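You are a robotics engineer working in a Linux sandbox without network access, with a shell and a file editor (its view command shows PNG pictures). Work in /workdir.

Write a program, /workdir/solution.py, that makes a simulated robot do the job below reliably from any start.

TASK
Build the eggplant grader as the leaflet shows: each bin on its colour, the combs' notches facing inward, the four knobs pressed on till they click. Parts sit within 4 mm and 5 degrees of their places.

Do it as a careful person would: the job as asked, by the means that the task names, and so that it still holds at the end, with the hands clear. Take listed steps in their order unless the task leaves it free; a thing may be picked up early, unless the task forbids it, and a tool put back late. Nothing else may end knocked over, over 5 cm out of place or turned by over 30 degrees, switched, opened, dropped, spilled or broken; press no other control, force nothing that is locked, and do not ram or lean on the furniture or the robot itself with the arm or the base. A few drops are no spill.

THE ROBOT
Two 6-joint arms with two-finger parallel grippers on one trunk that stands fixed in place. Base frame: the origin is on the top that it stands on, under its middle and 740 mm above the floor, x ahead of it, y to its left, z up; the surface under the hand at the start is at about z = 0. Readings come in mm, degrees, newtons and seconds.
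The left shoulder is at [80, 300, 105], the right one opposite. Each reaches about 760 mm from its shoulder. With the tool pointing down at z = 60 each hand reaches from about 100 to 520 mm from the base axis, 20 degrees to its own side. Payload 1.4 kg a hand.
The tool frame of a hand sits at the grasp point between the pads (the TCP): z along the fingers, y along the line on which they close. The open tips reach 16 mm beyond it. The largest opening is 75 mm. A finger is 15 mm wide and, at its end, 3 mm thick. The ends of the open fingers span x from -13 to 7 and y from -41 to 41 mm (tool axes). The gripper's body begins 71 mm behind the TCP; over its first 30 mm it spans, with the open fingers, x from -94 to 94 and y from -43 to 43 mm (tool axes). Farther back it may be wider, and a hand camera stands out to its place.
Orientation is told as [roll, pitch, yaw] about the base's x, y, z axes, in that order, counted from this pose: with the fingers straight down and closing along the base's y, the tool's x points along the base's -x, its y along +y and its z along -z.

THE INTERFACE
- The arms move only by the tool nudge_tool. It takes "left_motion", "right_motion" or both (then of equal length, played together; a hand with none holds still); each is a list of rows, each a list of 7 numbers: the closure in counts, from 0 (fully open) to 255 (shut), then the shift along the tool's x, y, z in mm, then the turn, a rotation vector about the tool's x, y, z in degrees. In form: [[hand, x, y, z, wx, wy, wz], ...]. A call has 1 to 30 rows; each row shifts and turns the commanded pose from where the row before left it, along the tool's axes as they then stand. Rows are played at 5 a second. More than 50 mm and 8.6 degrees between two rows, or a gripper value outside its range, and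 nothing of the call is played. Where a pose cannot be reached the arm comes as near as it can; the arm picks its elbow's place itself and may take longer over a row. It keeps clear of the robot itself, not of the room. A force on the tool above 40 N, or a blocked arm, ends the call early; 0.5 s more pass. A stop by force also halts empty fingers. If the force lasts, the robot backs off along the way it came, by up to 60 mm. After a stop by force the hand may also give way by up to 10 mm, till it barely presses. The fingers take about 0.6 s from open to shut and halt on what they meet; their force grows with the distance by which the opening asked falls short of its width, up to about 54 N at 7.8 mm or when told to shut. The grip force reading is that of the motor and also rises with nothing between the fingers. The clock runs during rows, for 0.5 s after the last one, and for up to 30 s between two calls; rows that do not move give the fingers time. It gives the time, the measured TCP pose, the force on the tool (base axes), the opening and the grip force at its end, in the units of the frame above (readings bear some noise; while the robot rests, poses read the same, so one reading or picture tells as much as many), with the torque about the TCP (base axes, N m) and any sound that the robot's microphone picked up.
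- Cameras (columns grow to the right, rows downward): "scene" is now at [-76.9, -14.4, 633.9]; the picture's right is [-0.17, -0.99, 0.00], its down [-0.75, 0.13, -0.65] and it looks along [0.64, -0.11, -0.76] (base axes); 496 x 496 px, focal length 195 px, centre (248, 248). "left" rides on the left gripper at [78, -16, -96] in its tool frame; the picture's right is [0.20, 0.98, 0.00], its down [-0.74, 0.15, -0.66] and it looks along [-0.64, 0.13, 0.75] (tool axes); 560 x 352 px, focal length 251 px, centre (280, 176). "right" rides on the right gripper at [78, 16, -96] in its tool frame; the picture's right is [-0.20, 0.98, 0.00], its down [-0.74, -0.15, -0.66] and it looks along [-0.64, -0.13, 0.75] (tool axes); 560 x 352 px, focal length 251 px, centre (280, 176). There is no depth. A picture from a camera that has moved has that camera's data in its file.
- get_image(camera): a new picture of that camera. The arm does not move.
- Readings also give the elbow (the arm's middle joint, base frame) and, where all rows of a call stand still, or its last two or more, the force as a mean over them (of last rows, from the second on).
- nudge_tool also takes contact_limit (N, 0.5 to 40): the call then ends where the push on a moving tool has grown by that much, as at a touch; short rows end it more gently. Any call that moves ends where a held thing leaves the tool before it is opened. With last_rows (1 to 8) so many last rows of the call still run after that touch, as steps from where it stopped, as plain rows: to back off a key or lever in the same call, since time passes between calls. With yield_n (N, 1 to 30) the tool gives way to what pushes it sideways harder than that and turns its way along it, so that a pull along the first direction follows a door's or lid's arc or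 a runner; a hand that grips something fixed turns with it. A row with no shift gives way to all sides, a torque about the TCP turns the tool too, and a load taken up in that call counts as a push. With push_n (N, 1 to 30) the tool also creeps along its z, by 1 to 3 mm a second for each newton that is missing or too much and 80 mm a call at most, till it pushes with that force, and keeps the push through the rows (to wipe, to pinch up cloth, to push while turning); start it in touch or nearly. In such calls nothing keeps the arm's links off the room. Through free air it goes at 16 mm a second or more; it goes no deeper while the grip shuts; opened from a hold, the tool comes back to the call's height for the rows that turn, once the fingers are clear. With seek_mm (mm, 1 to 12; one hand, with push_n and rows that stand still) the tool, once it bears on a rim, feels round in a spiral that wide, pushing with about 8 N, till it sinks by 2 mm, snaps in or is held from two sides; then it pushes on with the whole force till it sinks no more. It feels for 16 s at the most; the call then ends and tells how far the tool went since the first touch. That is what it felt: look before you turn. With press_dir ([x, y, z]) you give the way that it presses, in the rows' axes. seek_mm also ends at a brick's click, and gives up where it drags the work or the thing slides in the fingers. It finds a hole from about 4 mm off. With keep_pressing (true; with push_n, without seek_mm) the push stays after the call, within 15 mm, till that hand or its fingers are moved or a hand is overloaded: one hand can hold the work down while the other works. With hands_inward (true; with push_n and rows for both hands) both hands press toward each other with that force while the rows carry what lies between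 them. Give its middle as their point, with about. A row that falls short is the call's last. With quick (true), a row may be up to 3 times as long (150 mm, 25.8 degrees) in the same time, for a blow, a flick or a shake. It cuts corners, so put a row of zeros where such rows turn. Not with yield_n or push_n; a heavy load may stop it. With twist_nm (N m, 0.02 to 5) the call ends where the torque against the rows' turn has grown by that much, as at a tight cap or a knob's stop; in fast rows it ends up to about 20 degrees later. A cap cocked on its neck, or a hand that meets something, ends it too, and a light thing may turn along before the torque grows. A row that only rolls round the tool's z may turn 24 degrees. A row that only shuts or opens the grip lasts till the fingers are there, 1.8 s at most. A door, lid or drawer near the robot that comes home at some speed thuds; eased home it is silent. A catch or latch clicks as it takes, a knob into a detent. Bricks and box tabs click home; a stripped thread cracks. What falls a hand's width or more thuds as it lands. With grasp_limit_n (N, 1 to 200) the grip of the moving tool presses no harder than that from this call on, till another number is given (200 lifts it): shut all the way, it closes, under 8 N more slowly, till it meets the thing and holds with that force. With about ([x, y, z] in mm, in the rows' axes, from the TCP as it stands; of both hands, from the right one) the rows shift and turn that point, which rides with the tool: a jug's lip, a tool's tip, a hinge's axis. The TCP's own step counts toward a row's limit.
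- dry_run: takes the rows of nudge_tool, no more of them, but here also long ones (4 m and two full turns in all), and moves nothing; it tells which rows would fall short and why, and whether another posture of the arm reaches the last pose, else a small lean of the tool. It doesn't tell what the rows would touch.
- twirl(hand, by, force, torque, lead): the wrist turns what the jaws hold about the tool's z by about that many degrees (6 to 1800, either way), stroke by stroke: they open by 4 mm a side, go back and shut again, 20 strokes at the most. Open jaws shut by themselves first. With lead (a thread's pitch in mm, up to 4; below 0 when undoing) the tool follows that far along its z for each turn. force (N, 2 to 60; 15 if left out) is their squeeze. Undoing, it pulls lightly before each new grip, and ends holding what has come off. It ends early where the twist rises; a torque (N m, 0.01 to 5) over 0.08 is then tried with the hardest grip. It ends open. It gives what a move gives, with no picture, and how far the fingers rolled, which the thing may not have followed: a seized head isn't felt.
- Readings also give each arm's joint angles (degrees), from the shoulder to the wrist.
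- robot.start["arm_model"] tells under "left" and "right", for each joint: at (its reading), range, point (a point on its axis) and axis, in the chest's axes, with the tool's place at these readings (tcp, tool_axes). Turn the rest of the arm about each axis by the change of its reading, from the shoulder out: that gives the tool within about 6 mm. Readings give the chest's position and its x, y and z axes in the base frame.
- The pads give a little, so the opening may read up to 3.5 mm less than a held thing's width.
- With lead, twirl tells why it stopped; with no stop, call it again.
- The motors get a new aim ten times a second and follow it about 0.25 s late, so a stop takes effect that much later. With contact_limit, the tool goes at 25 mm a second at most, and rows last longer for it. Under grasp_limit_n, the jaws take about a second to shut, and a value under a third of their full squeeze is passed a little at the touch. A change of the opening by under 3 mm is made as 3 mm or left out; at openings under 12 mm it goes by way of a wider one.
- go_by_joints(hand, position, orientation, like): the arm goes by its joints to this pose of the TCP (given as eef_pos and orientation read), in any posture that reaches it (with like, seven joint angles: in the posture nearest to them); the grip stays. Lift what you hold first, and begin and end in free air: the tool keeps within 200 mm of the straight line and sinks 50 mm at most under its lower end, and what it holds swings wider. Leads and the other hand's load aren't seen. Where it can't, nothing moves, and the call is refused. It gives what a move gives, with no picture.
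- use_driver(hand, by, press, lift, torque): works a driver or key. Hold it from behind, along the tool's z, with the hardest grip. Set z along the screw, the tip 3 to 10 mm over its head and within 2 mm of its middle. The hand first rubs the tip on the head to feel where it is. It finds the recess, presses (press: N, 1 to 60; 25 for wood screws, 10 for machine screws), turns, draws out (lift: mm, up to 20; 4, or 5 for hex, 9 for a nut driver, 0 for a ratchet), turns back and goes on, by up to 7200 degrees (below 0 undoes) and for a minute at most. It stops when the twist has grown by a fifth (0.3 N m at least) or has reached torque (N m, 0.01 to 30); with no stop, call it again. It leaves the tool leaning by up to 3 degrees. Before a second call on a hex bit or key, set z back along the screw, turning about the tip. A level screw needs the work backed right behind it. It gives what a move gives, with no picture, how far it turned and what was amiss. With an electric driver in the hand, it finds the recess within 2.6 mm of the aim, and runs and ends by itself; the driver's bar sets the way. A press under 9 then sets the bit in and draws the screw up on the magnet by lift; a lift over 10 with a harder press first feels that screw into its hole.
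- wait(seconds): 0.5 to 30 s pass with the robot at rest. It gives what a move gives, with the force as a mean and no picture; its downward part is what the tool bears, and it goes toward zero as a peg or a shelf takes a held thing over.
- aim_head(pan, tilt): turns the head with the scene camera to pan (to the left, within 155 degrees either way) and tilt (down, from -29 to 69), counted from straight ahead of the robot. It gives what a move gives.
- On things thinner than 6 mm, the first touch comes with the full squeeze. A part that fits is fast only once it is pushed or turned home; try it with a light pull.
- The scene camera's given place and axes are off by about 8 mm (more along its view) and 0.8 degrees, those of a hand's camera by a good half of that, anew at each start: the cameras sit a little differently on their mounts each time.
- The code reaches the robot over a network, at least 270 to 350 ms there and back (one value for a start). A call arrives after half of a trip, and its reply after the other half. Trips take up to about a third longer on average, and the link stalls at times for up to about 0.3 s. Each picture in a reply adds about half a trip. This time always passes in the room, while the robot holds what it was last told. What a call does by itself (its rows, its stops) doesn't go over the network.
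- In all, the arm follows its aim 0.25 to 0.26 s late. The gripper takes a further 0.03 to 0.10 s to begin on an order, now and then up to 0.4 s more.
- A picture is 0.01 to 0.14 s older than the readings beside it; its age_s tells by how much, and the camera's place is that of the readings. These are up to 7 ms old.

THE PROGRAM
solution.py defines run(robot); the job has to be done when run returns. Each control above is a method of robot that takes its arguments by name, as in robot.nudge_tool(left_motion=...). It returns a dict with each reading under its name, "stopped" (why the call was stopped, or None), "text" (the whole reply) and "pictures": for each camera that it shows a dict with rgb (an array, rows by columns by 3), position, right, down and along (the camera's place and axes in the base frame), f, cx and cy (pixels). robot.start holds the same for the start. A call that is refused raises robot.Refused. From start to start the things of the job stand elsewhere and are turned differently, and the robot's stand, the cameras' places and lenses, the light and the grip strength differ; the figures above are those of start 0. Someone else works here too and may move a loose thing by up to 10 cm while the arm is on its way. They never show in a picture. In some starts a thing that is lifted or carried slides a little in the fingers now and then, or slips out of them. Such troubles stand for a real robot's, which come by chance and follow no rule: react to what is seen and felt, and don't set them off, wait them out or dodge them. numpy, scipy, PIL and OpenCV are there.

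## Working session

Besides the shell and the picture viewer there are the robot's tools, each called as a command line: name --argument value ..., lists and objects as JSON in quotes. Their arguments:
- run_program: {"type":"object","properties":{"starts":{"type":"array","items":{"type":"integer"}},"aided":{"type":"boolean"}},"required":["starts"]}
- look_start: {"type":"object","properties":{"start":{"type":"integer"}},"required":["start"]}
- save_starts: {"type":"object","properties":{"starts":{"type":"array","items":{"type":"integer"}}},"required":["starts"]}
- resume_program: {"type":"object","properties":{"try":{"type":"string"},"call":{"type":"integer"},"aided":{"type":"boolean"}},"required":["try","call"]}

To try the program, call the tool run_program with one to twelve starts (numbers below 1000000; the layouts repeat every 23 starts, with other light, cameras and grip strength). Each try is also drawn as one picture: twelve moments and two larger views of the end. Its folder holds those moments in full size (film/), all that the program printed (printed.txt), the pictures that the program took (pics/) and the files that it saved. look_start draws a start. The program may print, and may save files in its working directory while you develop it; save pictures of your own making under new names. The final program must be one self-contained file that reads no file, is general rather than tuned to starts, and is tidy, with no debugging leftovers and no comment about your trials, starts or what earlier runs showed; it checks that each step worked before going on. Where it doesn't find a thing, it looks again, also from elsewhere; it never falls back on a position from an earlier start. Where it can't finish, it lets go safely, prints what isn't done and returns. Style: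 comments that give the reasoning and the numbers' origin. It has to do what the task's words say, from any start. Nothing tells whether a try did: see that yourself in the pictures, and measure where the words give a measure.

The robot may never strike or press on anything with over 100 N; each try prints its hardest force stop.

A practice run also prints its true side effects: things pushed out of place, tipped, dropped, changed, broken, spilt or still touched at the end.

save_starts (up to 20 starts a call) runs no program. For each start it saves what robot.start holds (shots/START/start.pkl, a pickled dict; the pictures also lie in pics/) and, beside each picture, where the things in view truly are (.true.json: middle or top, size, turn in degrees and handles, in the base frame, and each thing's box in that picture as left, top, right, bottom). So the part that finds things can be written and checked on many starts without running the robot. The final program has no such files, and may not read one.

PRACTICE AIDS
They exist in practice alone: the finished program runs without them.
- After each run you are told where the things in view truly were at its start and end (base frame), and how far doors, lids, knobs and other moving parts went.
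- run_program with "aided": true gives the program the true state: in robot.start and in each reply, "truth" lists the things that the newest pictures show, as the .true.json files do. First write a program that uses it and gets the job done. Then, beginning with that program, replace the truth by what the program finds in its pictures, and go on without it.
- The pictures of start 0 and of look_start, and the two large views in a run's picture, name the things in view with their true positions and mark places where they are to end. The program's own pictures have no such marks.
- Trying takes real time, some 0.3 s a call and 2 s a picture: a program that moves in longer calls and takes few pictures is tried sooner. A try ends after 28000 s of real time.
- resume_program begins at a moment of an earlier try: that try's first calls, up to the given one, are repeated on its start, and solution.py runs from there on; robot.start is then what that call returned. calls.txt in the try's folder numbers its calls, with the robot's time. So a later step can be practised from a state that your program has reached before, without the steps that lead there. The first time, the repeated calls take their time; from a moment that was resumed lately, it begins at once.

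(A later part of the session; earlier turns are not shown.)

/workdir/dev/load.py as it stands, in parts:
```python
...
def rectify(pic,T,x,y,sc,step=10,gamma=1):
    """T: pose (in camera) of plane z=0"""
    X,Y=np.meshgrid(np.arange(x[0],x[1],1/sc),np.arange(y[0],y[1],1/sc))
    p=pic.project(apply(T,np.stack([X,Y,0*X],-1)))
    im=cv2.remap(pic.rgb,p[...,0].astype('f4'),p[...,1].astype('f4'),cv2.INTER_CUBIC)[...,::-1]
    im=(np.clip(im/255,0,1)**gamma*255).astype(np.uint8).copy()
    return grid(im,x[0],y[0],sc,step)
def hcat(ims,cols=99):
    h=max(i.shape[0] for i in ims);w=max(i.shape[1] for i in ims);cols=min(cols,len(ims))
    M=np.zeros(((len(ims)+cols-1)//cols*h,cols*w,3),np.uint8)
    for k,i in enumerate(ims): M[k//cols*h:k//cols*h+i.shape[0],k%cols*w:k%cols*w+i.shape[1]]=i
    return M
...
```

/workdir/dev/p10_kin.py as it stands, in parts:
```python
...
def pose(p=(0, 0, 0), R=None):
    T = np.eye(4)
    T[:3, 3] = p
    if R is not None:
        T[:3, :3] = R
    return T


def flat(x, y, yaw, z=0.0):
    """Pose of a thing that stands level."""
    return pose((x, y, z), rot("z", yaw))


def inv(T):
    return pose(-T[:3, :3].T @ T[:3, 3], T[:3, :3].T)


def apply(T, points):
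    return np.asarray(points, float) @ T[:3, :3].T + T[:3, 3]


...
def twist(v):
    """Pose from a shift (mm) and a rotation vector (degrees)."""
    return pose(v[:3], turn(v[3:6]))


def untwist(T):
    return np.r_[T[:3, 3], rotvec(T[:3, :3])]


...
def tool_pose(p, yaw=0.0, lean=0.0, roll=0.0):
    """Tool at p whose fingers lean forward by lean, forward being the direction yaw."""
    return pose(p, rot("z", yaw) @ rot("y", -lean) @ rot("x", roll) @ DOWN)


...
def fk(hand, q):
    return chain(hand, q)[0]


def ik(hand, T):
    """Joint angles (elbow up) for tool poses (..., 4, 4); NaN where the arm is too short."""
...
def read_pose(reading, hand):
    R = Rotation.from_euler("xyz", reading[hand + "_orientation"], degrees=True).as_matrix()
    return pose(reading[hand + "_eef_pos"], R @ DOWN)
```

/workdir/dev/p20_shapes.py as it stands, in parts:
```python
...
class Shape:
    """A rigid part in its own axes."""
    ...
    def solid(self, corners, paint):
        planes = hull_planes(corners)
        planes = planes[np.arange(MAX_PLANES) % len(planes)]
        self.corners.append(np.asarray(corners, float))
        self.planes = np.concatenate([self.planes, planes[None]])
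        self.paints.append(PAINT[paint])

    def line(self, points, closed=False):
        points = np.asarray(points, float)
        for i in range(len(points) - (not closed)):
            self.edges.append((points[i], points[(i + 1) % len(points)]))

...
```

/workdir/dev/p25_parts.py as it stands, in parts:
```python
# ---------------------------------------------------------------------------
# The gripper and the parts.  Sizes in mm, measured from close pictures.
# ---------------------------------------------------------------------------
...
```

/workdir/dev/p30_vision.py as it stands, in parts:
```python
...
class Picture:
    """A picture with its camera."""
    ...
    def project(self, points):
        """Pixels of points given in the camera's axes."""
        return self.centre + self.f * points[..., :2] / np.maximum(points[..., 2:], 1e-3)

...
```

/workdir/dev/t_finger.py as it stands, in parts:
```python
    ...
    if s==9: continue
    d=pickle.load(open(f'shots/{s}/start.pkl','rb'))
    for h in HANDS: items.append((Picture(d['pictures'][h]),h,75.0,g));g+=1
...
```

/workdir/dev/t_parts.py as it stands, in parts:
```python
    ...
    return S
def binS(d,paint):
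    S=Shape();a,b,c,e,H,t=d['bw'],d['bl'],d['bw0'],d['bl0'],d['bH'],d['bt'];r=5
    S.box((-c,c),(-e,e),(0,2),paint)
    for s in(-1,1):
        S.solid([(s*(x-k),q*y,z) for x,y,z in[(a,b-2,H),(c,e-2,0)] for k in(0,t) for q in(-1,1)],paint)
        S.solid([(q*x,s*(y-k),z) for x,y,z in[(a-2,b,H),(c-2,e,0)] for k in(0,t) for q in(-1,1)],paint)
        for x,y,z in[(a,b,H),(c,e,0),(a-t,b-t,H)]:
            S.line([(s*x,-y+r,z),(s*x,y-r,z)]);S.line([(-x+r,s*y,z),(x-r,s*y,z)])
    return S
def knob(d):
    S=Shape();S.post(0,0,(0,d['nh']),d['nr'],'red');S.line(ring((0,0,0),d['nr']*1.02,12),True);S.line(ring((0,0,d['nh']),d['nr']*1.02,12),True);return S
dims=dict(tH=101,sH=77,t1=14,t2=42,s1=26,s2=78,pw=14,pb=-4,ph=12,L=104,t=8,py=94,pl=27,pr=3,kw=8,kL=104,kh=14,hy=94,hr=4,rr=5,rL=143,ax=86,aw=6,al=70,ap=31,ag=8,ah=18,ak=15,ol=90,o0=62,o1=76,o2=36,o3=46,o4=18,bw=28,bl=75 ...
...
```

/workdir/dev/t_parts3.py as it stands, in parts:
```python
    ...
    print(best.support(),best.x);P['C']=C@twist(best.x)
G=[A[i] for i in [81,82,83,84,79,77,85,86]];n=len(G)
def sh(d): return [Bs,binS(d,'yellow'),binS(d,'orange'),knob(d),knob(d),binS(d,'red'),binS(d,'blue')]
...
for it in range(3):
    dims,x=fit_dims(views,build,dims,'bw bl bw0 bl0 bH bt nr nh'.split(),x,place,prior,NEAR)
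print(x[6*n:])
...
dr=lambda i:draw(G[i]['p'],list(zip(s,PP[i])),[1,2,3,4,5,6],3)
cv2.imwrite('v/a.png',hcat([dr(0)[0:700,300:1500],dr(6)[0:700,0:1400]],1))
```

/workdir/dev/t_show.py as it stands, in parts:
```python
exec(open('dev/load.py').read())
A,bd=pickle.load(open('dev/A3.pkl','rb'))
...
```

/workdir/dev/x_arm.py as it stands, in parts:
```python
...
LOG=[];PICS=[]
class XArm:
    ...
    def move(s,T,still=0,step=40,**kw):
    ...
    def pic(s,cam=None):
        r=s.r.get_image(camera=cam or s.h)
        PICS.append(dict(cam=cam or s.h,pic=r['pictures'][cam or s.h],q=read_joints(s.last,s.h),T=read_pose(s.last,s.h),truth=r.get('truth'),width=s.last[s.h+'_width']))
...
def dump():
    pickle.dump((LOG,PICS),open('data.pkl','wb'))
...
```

View /workdir/v/a.png

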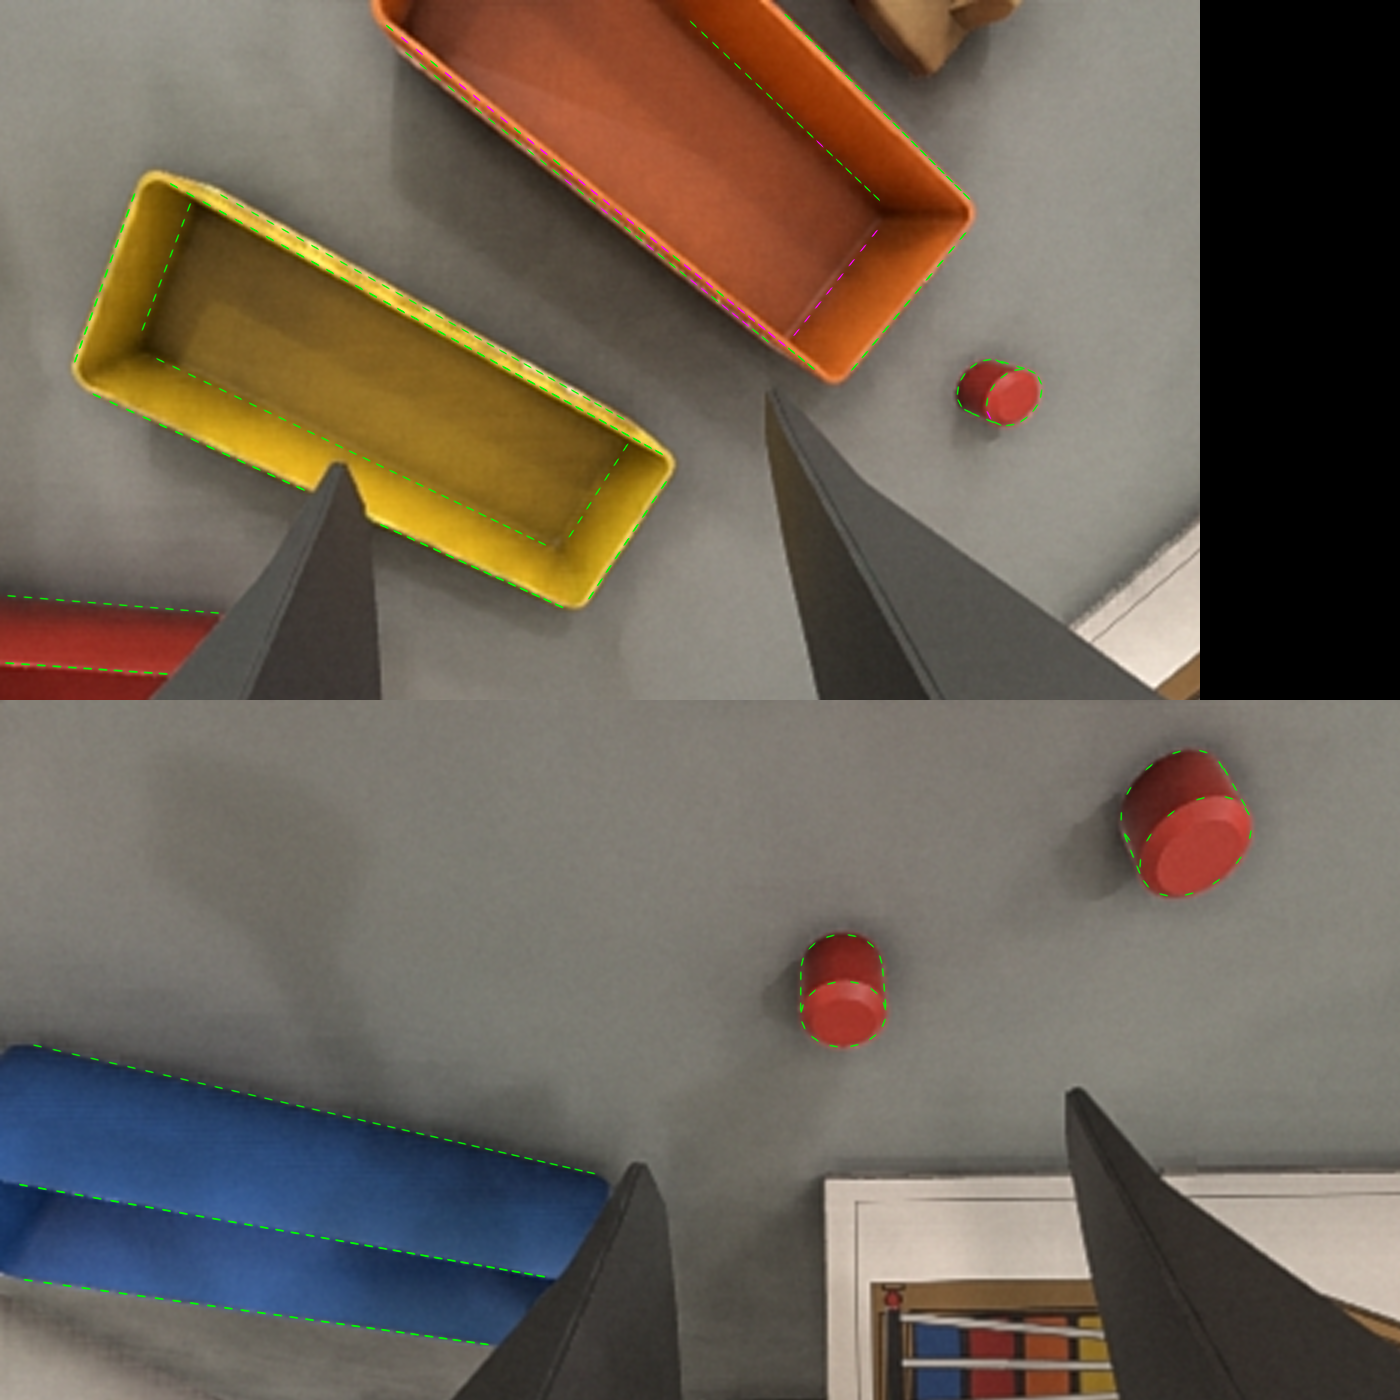

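```bash
cd /workdir && python - <<'E'
s=open('dev/t_parts3.py').read()
s=s.replace("rng=np","""def binS(d,paint):
    S=Shape();a,b,c,e,H,t=d['bw'],d['bl'],d['bw0'],d['bl0'],d['bH'],2;r=6
    S.box((-c,c),(-e,e),(0,2),paint)
    for s in(-1,1):
        S.solid([(s*(x-k),q*y,z) for x,y,z in[(a,b-2,H),(c,e-2,0)] for k in(0,t) for q in(-1,1)],paint)
        S.solid([(q*x,s*(y-k),z) for x,y,z in[(a-2,b,H),(c-2,e,0)] for k in(0,t) for q in(-1,1)],paint)
        for x,y,z in[(a,b,H),(c,e,0)]:
            S.line([(s*x,-y+r,z),(s*x,y-r,z)]);S.line([(-x+r,s*y,z),(x-r,s*y,z)])
    return S
dims.update(bw0=27.5,bl0=75)
rng=np""").replace("[81,82,83,84,79,77,85,86]","[81,82,83,84,79,77]").replace("'bw bl bw0 bl0 bH bt nr nh'","'bw bl bw0 bl0 bH nr nh'").replace("dr(6)[0:700,0:1400]","dr(2)[0:700,300:1500]")
open('dev/t_parts3.py','w').write(s)
E
python dev/t_parts3.py
cat > dev/t_parts4.py <<'E'
import sys
sys.argv=sys.argv[:1]
exec(open('dev/t_parts.py').read())
A,bd=pickle.load(open('dev/A3.pkl','rb'))
out=[]
for i in [79,77,12,10]:
    P=A[i]
    x=(-170,-20) if i>50 else (-75,75)
    out.append(rectify(P['p'],inv(P['C'])@P['B']@pose((0,0,14.5)),x,(-110,110),4))
cv2.imwrite('v/b.png',hcat(out[:3]))
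E
python dev/t_parts4.py
```

```text
(328, 230.08195692877905) [1.96 3.97 0.23 0.43 0.51 0.48]
(638, 456.879730071229) [ 5.2   1.62 -5.88  1.23  1.07 -0.74]
(331, 247.86971754188448) [-1.28  2.85  0.64  0.42  0.07 -0.32]
(829, 581.6794432222005) [-3.92 -1.28 -1.58 -0.23  0.87  0.37]
(671, 523.2864356898644) [ 2.47  1.68 -1.76  0.29  0.1  -0.92]
(948, 758.8271685033557) [-3.65 -2.15 -0.09 -0.14  0.67  0.  ]
pts 3734 sure 0.76 rms 0.44 bw=27.78(0.04) bl=75.35(0.11) bw0=25.51(0.07) bl0=72.51(0.22) bH=40.02(0.08) nr=9.31(0.08) nh=15.92(0.21)
pts 3742 sure 0.76 rms 0.44 bw=27.77(0.04) bl=75.35(0.11) bw0=25.53(0.07) bl0=72.51(0.22) bH=39.99(0.08) nr=9.24(0.08) nh=16.11(0.21)
pts 3739 sure 0.77 rms 0.44 bw=27.76(0.04) bl=75.30(0.11) bw0=25.53(0.07) bl0=72.47(0.22) bH=39.96(0.08) nr=9.24(0.07) nh=15.71(0.18)
[ 0.64  0.67  0.04  0.16  0.7   0.03  0.86  0.22 -0.   15.03 -0.43  0.   -3.28  0.91  0.3  -1.88 -0.19 -0.23]
```

View /workdir/v/b.png

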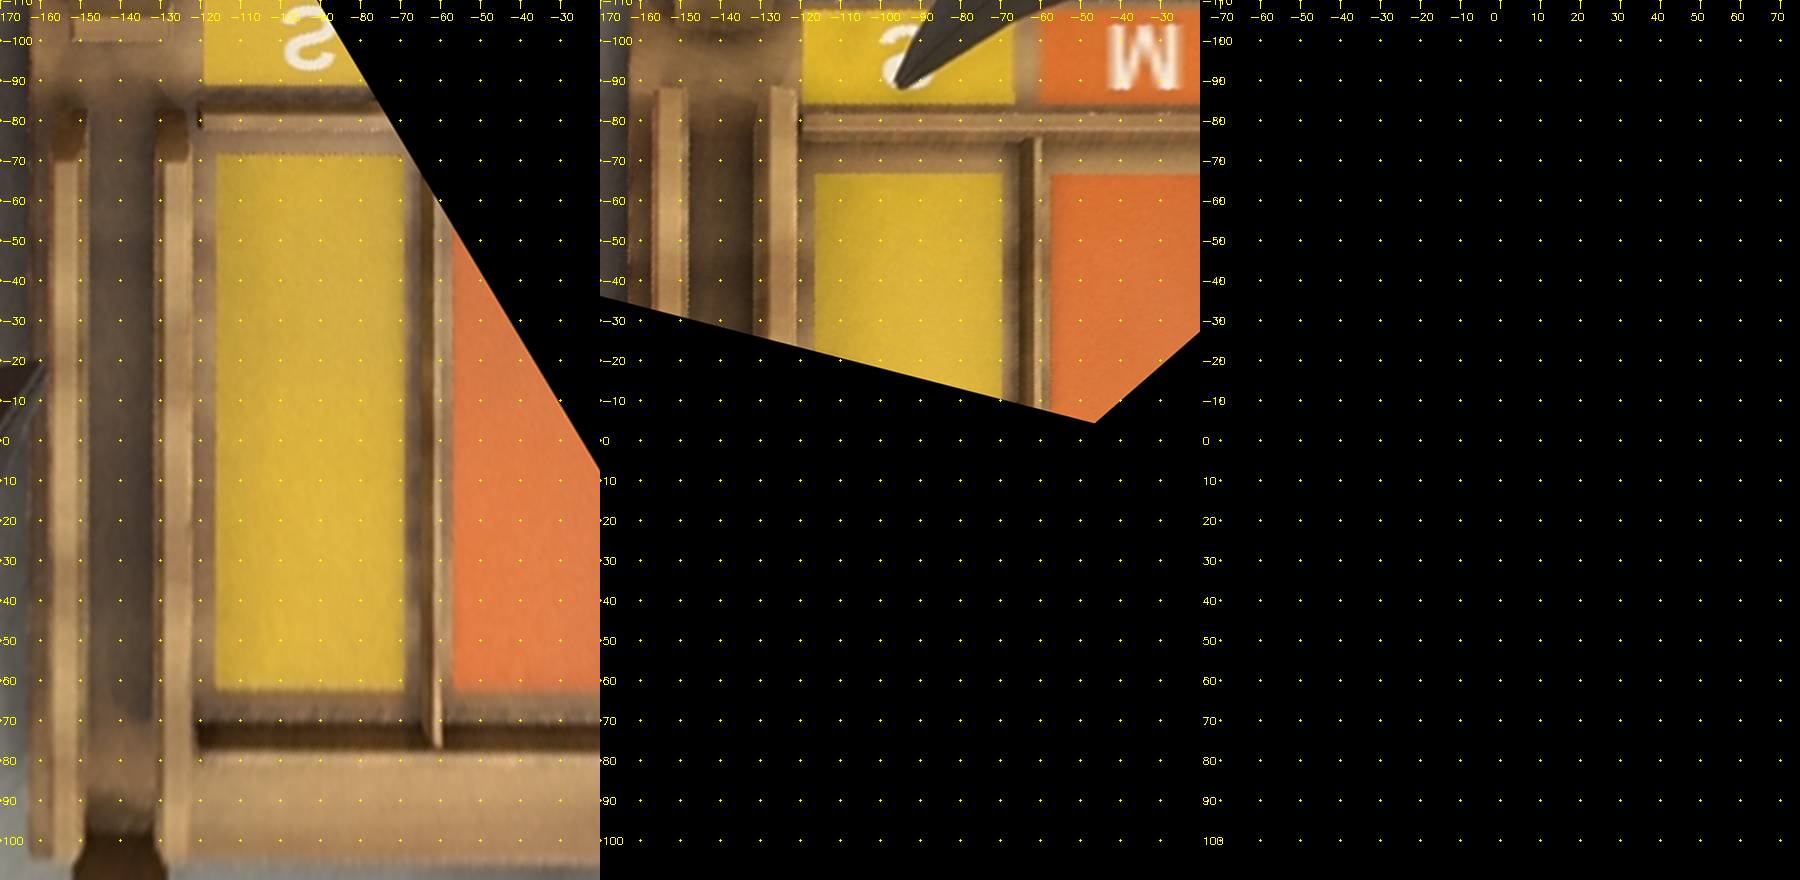

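```bash
cd /workdir
cat > dev/t_parts5.py <<'E'
import sys
sys.argv=sys.argv[:1]
exec(open('dev/t_parts.py').read())
A,bd=pickle.load(open('dev/A3.pkl','rb'))
R=flat(616,331.5,65)
# rod end pixels in montage (scale 1.1)
ends={66:([(757,872),(760,901),(763,932),(767,963)],[(1040,815),(1049,841),(1060,867),(1071,897)],(616,774)),
68:([(22,1215),(44,1259),(64,1301),(83,1340)],[None,None,(466,1169),(474,1222)],(0,1161)),
67:([(1413,905),(1425,928),(1436,950),None],[None,None,(1668,816),(1682,855)],(1232,774))}
out=[]
for i,(a,b,o) in ends.items():
    P=A[i];p=P['p']
    best=None
    for sx in(-1,1):
      for sy in(-1,1):
        X=[];U=[]
        for k in range(4):
            for s,e in((-1,a[k]),(1,b[k])):
                if e: X.append((sx*s*143,sy*(k-1.5)*31,18));U.append(((e[0]-o[0])/1.1-.5,(e[1]-o[1])/1.1-.5))
        C=p.camera
        r=least_squares(lambda x:np.r_[(p.project(apply(inv(C@twist(x))@R,X))-U).ravel(),x/[30,30,30,8,8,8]],np.zeros(6))
        if best is None or r.cost<best.cost: best=r
    print(i,best.cost,best.x);P['C']=C@twist(best.x)
    for z in (0,20): out.append(rectify(p,inv(P['C'])@R@pose((0,0,z)),(-150,150),(-85,85),3,gamma=.6))
cv2.imwrite('v/b.png',hcat(out,2))
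E
python dev/t_parts5.py
```

```text
66 1.831219796899349 [-17.44 -15.74  15.98  -2.26   6.51  -1.03]
68 2.630939484929276 [-10.45 -21.68   6.76  -3.84   6.15   2.1 ]
67 1.1925196931723478 [-11.85 -12.85   8.61  -2.27   6.74   3.  ]
```

View /workdir/v/b.png

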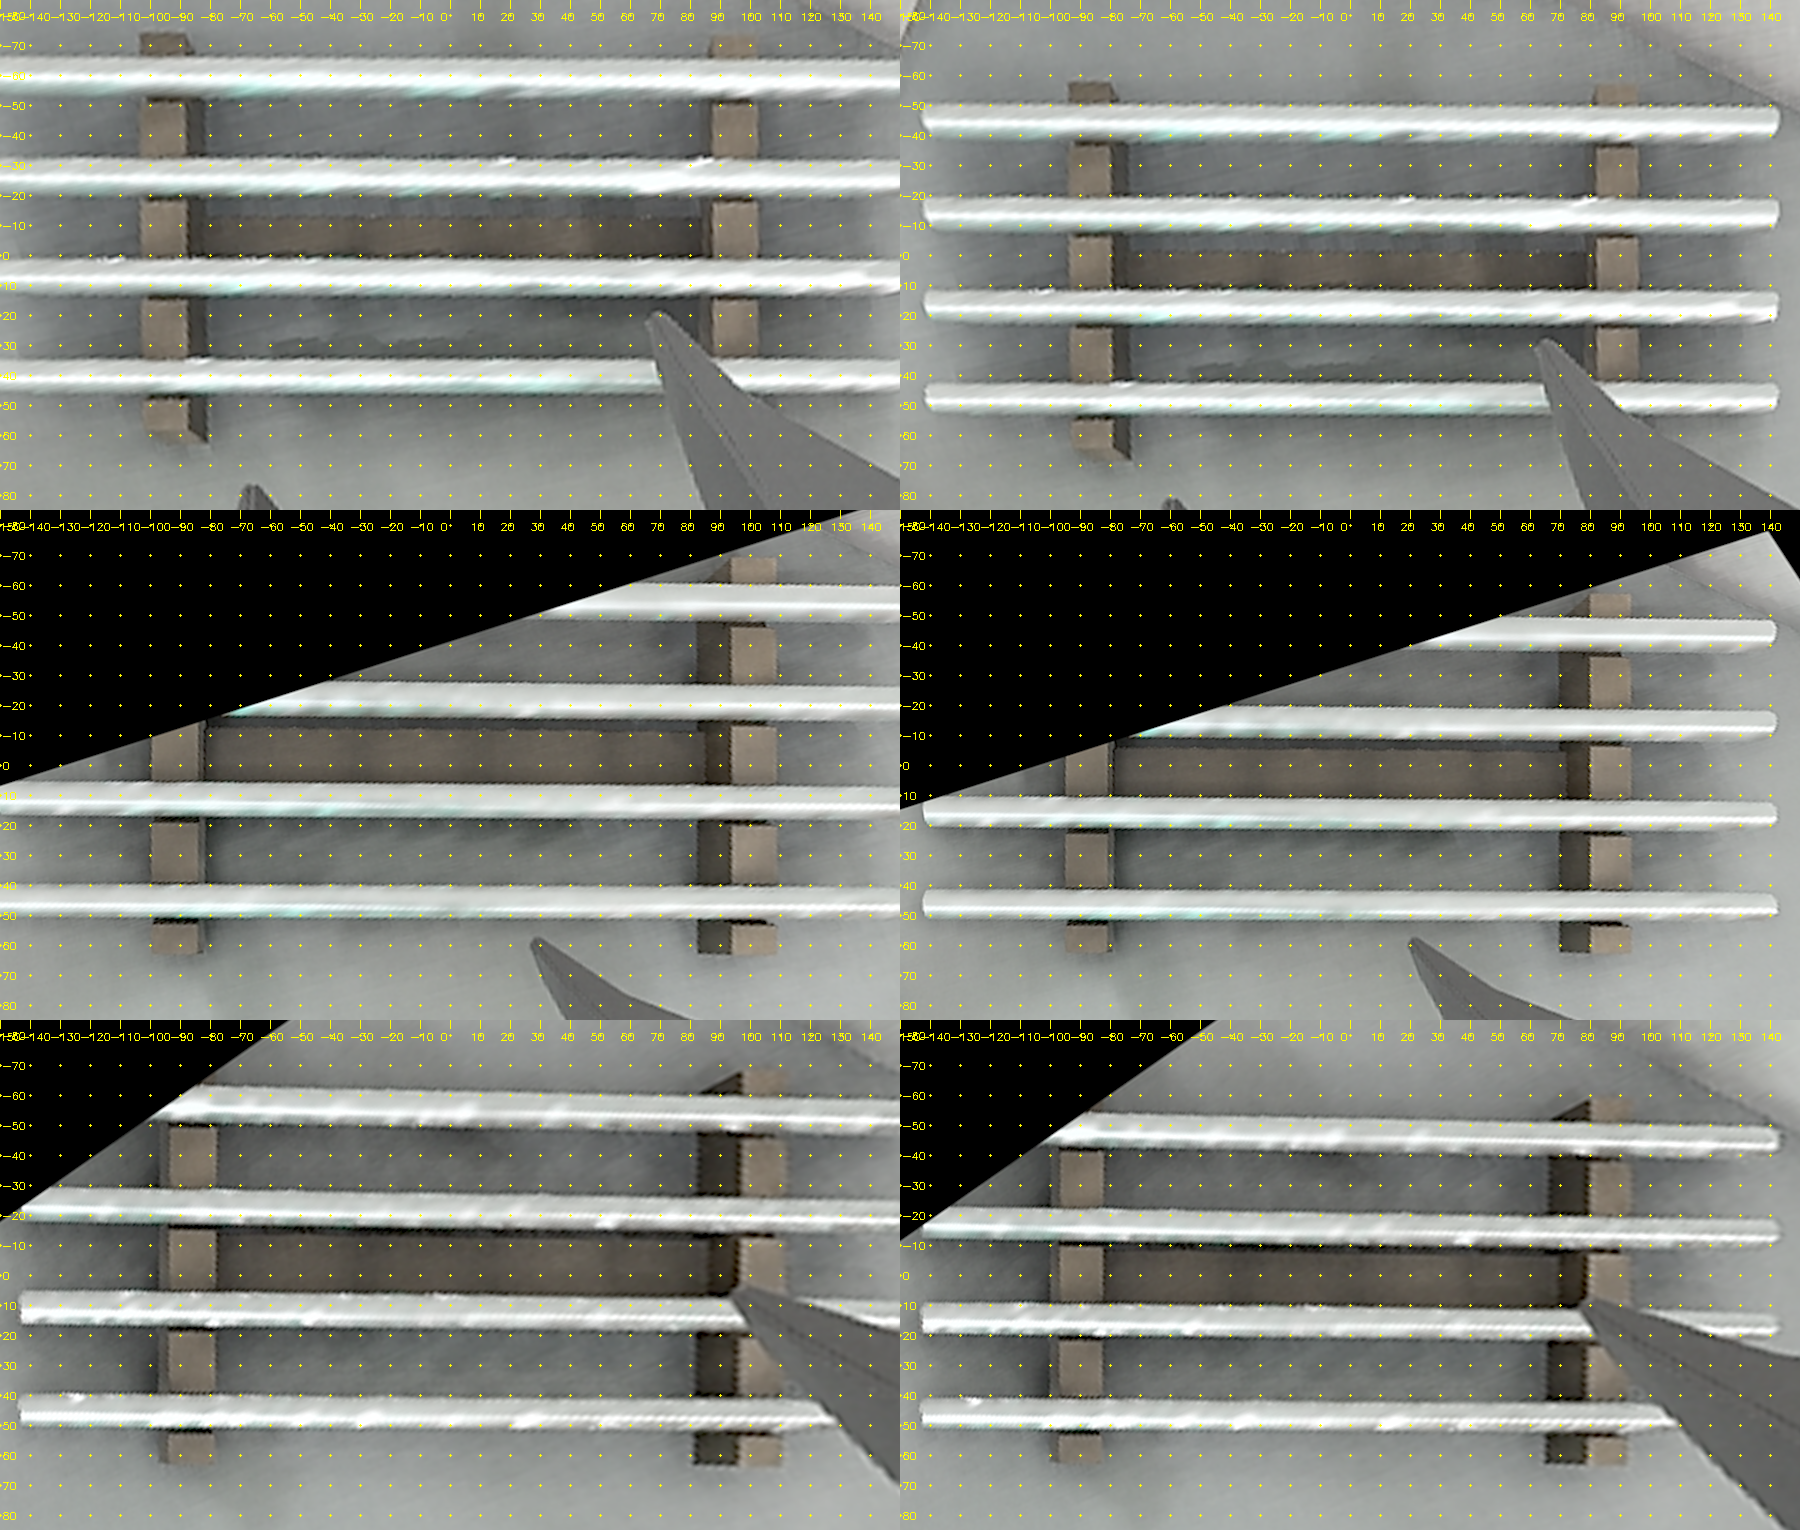

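```bash
cd /workdir
cat > dev/t_room.py <<'E'
exec(open('dev/load.py').read())
out=[]
for s in range(23):
    st=pickle.load(open(f'shots/{s}/start.pkl','rb'));p=Picture(st['pictures']['scene'])
    # picture: up = +x, left = +y
    T=inv(p.camera)@pose((0,0,0),np.array([[0,-1,0],[-1,0,0],[0,0,-1.]]))
    im=rectify(p,T,(-800,900),(-1000,200),0.22,200);cv2.putText(im,str(s),(300,250),0,.7,(0,0,255),2);out.append(im)
cv2.imwrite('v/a.png',hcat(out,5))
E
python dev/t_room.py
```

```text
(no output)
```

View /workdir/v/a.png

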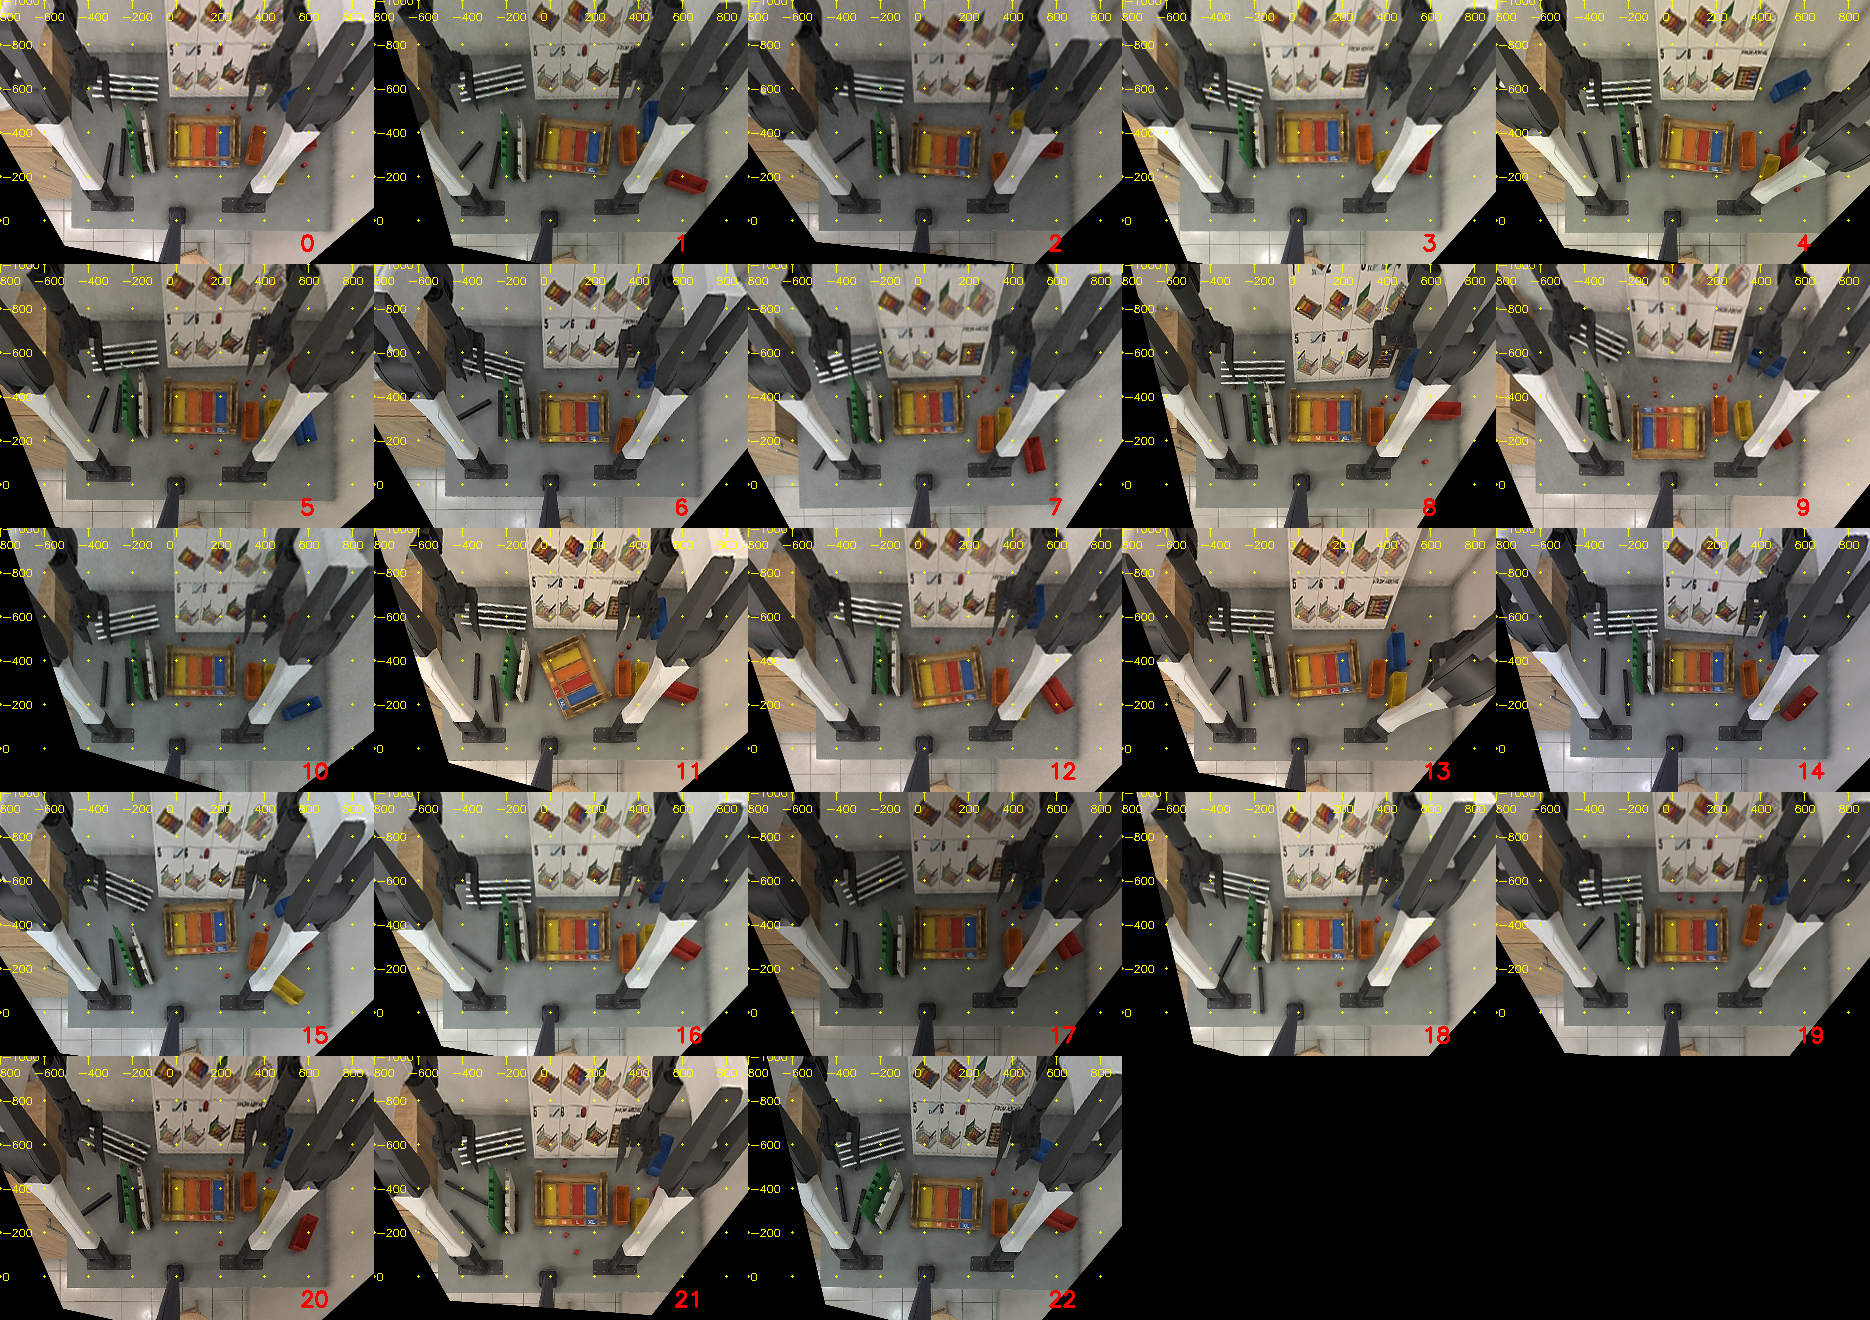

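```bash
cd /workdir && cat > dev/x_fine.py <<'E'
def run(robot):
    R=XArm(robot,'right')
    R.note=lambda tag:None
    R.move(tool_pose((300,-300,200),0,30),3)
    for g in (0,60,130,200,255):
        R.grip=g;R.move(R.cmd,4);R.pic()
    R.grip=0
    T0=tool_pose((330,-130,105),10,18)
    R.move(tool_pose((330,-130,170),10,25),2)
    R.move(T0,4)
    q0=ik('right',T0)
    def rec(tag,pic=True):
        if pic: R.pic()
        LOG.append(dict(tag=tag,cmd=R.cmd.copy(),T=read_pose(R.last,'right'),F=R.last['right_wrist_force'],tq=R.last['right_ft_torque'],t=R.last['t'],pic=len(PICS)-1 if pic else None,stopped=R.last['stopped']))
    rec('ramp')
    s=np.array([1,1,-1,1,1,1.])
    for a in list(np.arange(.25,2.1,.25))+list(np.arange(1.75,-2.1,-.25))+list(np.arange(-1.75,0.1,.25)):
        R.move(fk('right',q0+s*a),2);rec('ramp')
    for w in (1,2,4):
        R.last=robot.wait(seconds=w);rec('wait')
    # repeatability of arriving from one side
    rng=np.random.default_rng(0)
    for k in range(6):
        R.move(fk('right',q0+rng.normal(size=6)*[3,2,2,3,3,3]+[0,-3,0,0,0,0]),1)
        R.move(fk('right',q0-s*2),2);R.move(T0,3);rec('side')
    # decaying dither
    for k in range(5):
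        R.move(fk('right',q0+rng.normal(size=6)*[3,2,2,3,3,3]+[0,-3,0,0,0,0]),1)
        R.move(T0,1)
        rows=[];P=T0
        for i,a in enumerate(np.linspace(1.4,0,15)):
            for _ in range(2):
                N=fk('right',q0+s*a*(-1)**i);rows.append([0,*map(float,untwist(inv(P)@N))]);P=N
        R.last=robot.nudge_tool(right_motion=rows);rec('dither')
    # slow descent
    for z in range(100,59,-5):
        R.move(tool_pose((330,-130,z),10,18),2);rec('down')
    # press on the table
    R.move(tool_pose((330,-130,150),10,25),2)
    R.grip=255
    R.move(tool_pose((170,-130,150),40,10),2)
    R.move(tool_pose((170,-130,40),40,10),2)
    for z in range(36,-12,-3):
        R.move(tool_pose((170,-130,z),40,10),3);rec('press',z%2==0)
        if R.last['stopped'] or abs(R.last['right_wrist_force'][2])>28: break
    R.move(tool_pose((170,-130,150),40,10),2)
    dump()
E
cat dev/p10_kin.py dev/x_arm.py dev/x_fine.py > solution.py
```

```text
(no output)
```

run_program --starts '[0]'

```text
start 0: the program ran to its end; ended at 225 s after 174 calls; force stops 0; side effects: none; picture: runs/008_start0/film.png
truly, at the start (base frame, mm): grader base middle [340.0, -113.0, 16.0], turned -90.0 degrees; size bin middle [221.0, -436.0, 20.0], turned 83.0 degrees; size bin middle [313.0, -337.0, 20.0], turned -99.0 degrees; size bin middle [372.0, -554.0, 20.0], turned -86.0 degrees; size bin middle [535.0, -525.0, 20.0], turned 28.0 degrees; tall comb middle [294.0, 179.0, 72.0], turned -82.0 degrees; keeper bar middle [291.0, 252.0, 7.0], turned -93.0 degrees; short comb middle [302.0, 125.0, 60.0], turned -82.0 degrees; keeper bar middle [228.0, 321.0, 7.0], turned 79.0 degrees; grading rod middle [522.0, 238.0, 18.0], turned 176.0 degrees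; grading rod middle [553.0, 236.0, 18.0], turned 176.0 degrees; grading rod middle [584.0, 234.0, 18.0], turned 176.0 degrees; grading rod middle [615.0, 232.0, 18.0], turned 176.0 degrees; push knob middle [490.0, -319.0, 9.0], turned 126.0 degrees; push knob middle [240.0, -563.0, 9.0], turned 131.0 degrees; push knob middle [489.0, -131.0, 9.0], turned 65.0 degrees
truly, at the end (base frame, mm): grader base middle [340.0, -113.0, 16.0], turned -90.0 degrees; size bin middle [221.0, -436.0, 20.0], turned 83.0 degrees; size bin middle [313.0, -337.0, 20.0], turned -99.0 degrees; size bin middle [372.0, -554.0, 20.0], turned -86.0 degrees; size bin middle [535.0, -525.0, 20.0], turned 28.0 degrees; tall comb middle [294.0, 179.0, 72.0], turned -82.0 degrees; keeper bar middle [291.0, 252.0, 7.0], turned -93.0 degrees; short comb middle [302.0, 125.0, 60.0], turned -82.0 degrees; keeper bar middle [228.0, 321.0, 7.0], turned 79.0 degrees; grading rod middle [522.0, 238.0, 18.0], turned 176.0 degrees; grading rod middle [553.0, 236.0, 18.0], turned 176.0 degrees; grading rod middle [584.0, 234.0, 18.0], turned 176.0 degrees; grading rod middle [615.0, 232.0, 18.0], turned 176.0 degrees; push knob middle [490.0, -319.0, 9.0], turned 126.0 degrees; push knob middle [240.0, -563.0, 9.0], turned 131.0 degrees; push knob middle [489.0, -131.0, 9.0], turned 65.0 degrees
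```

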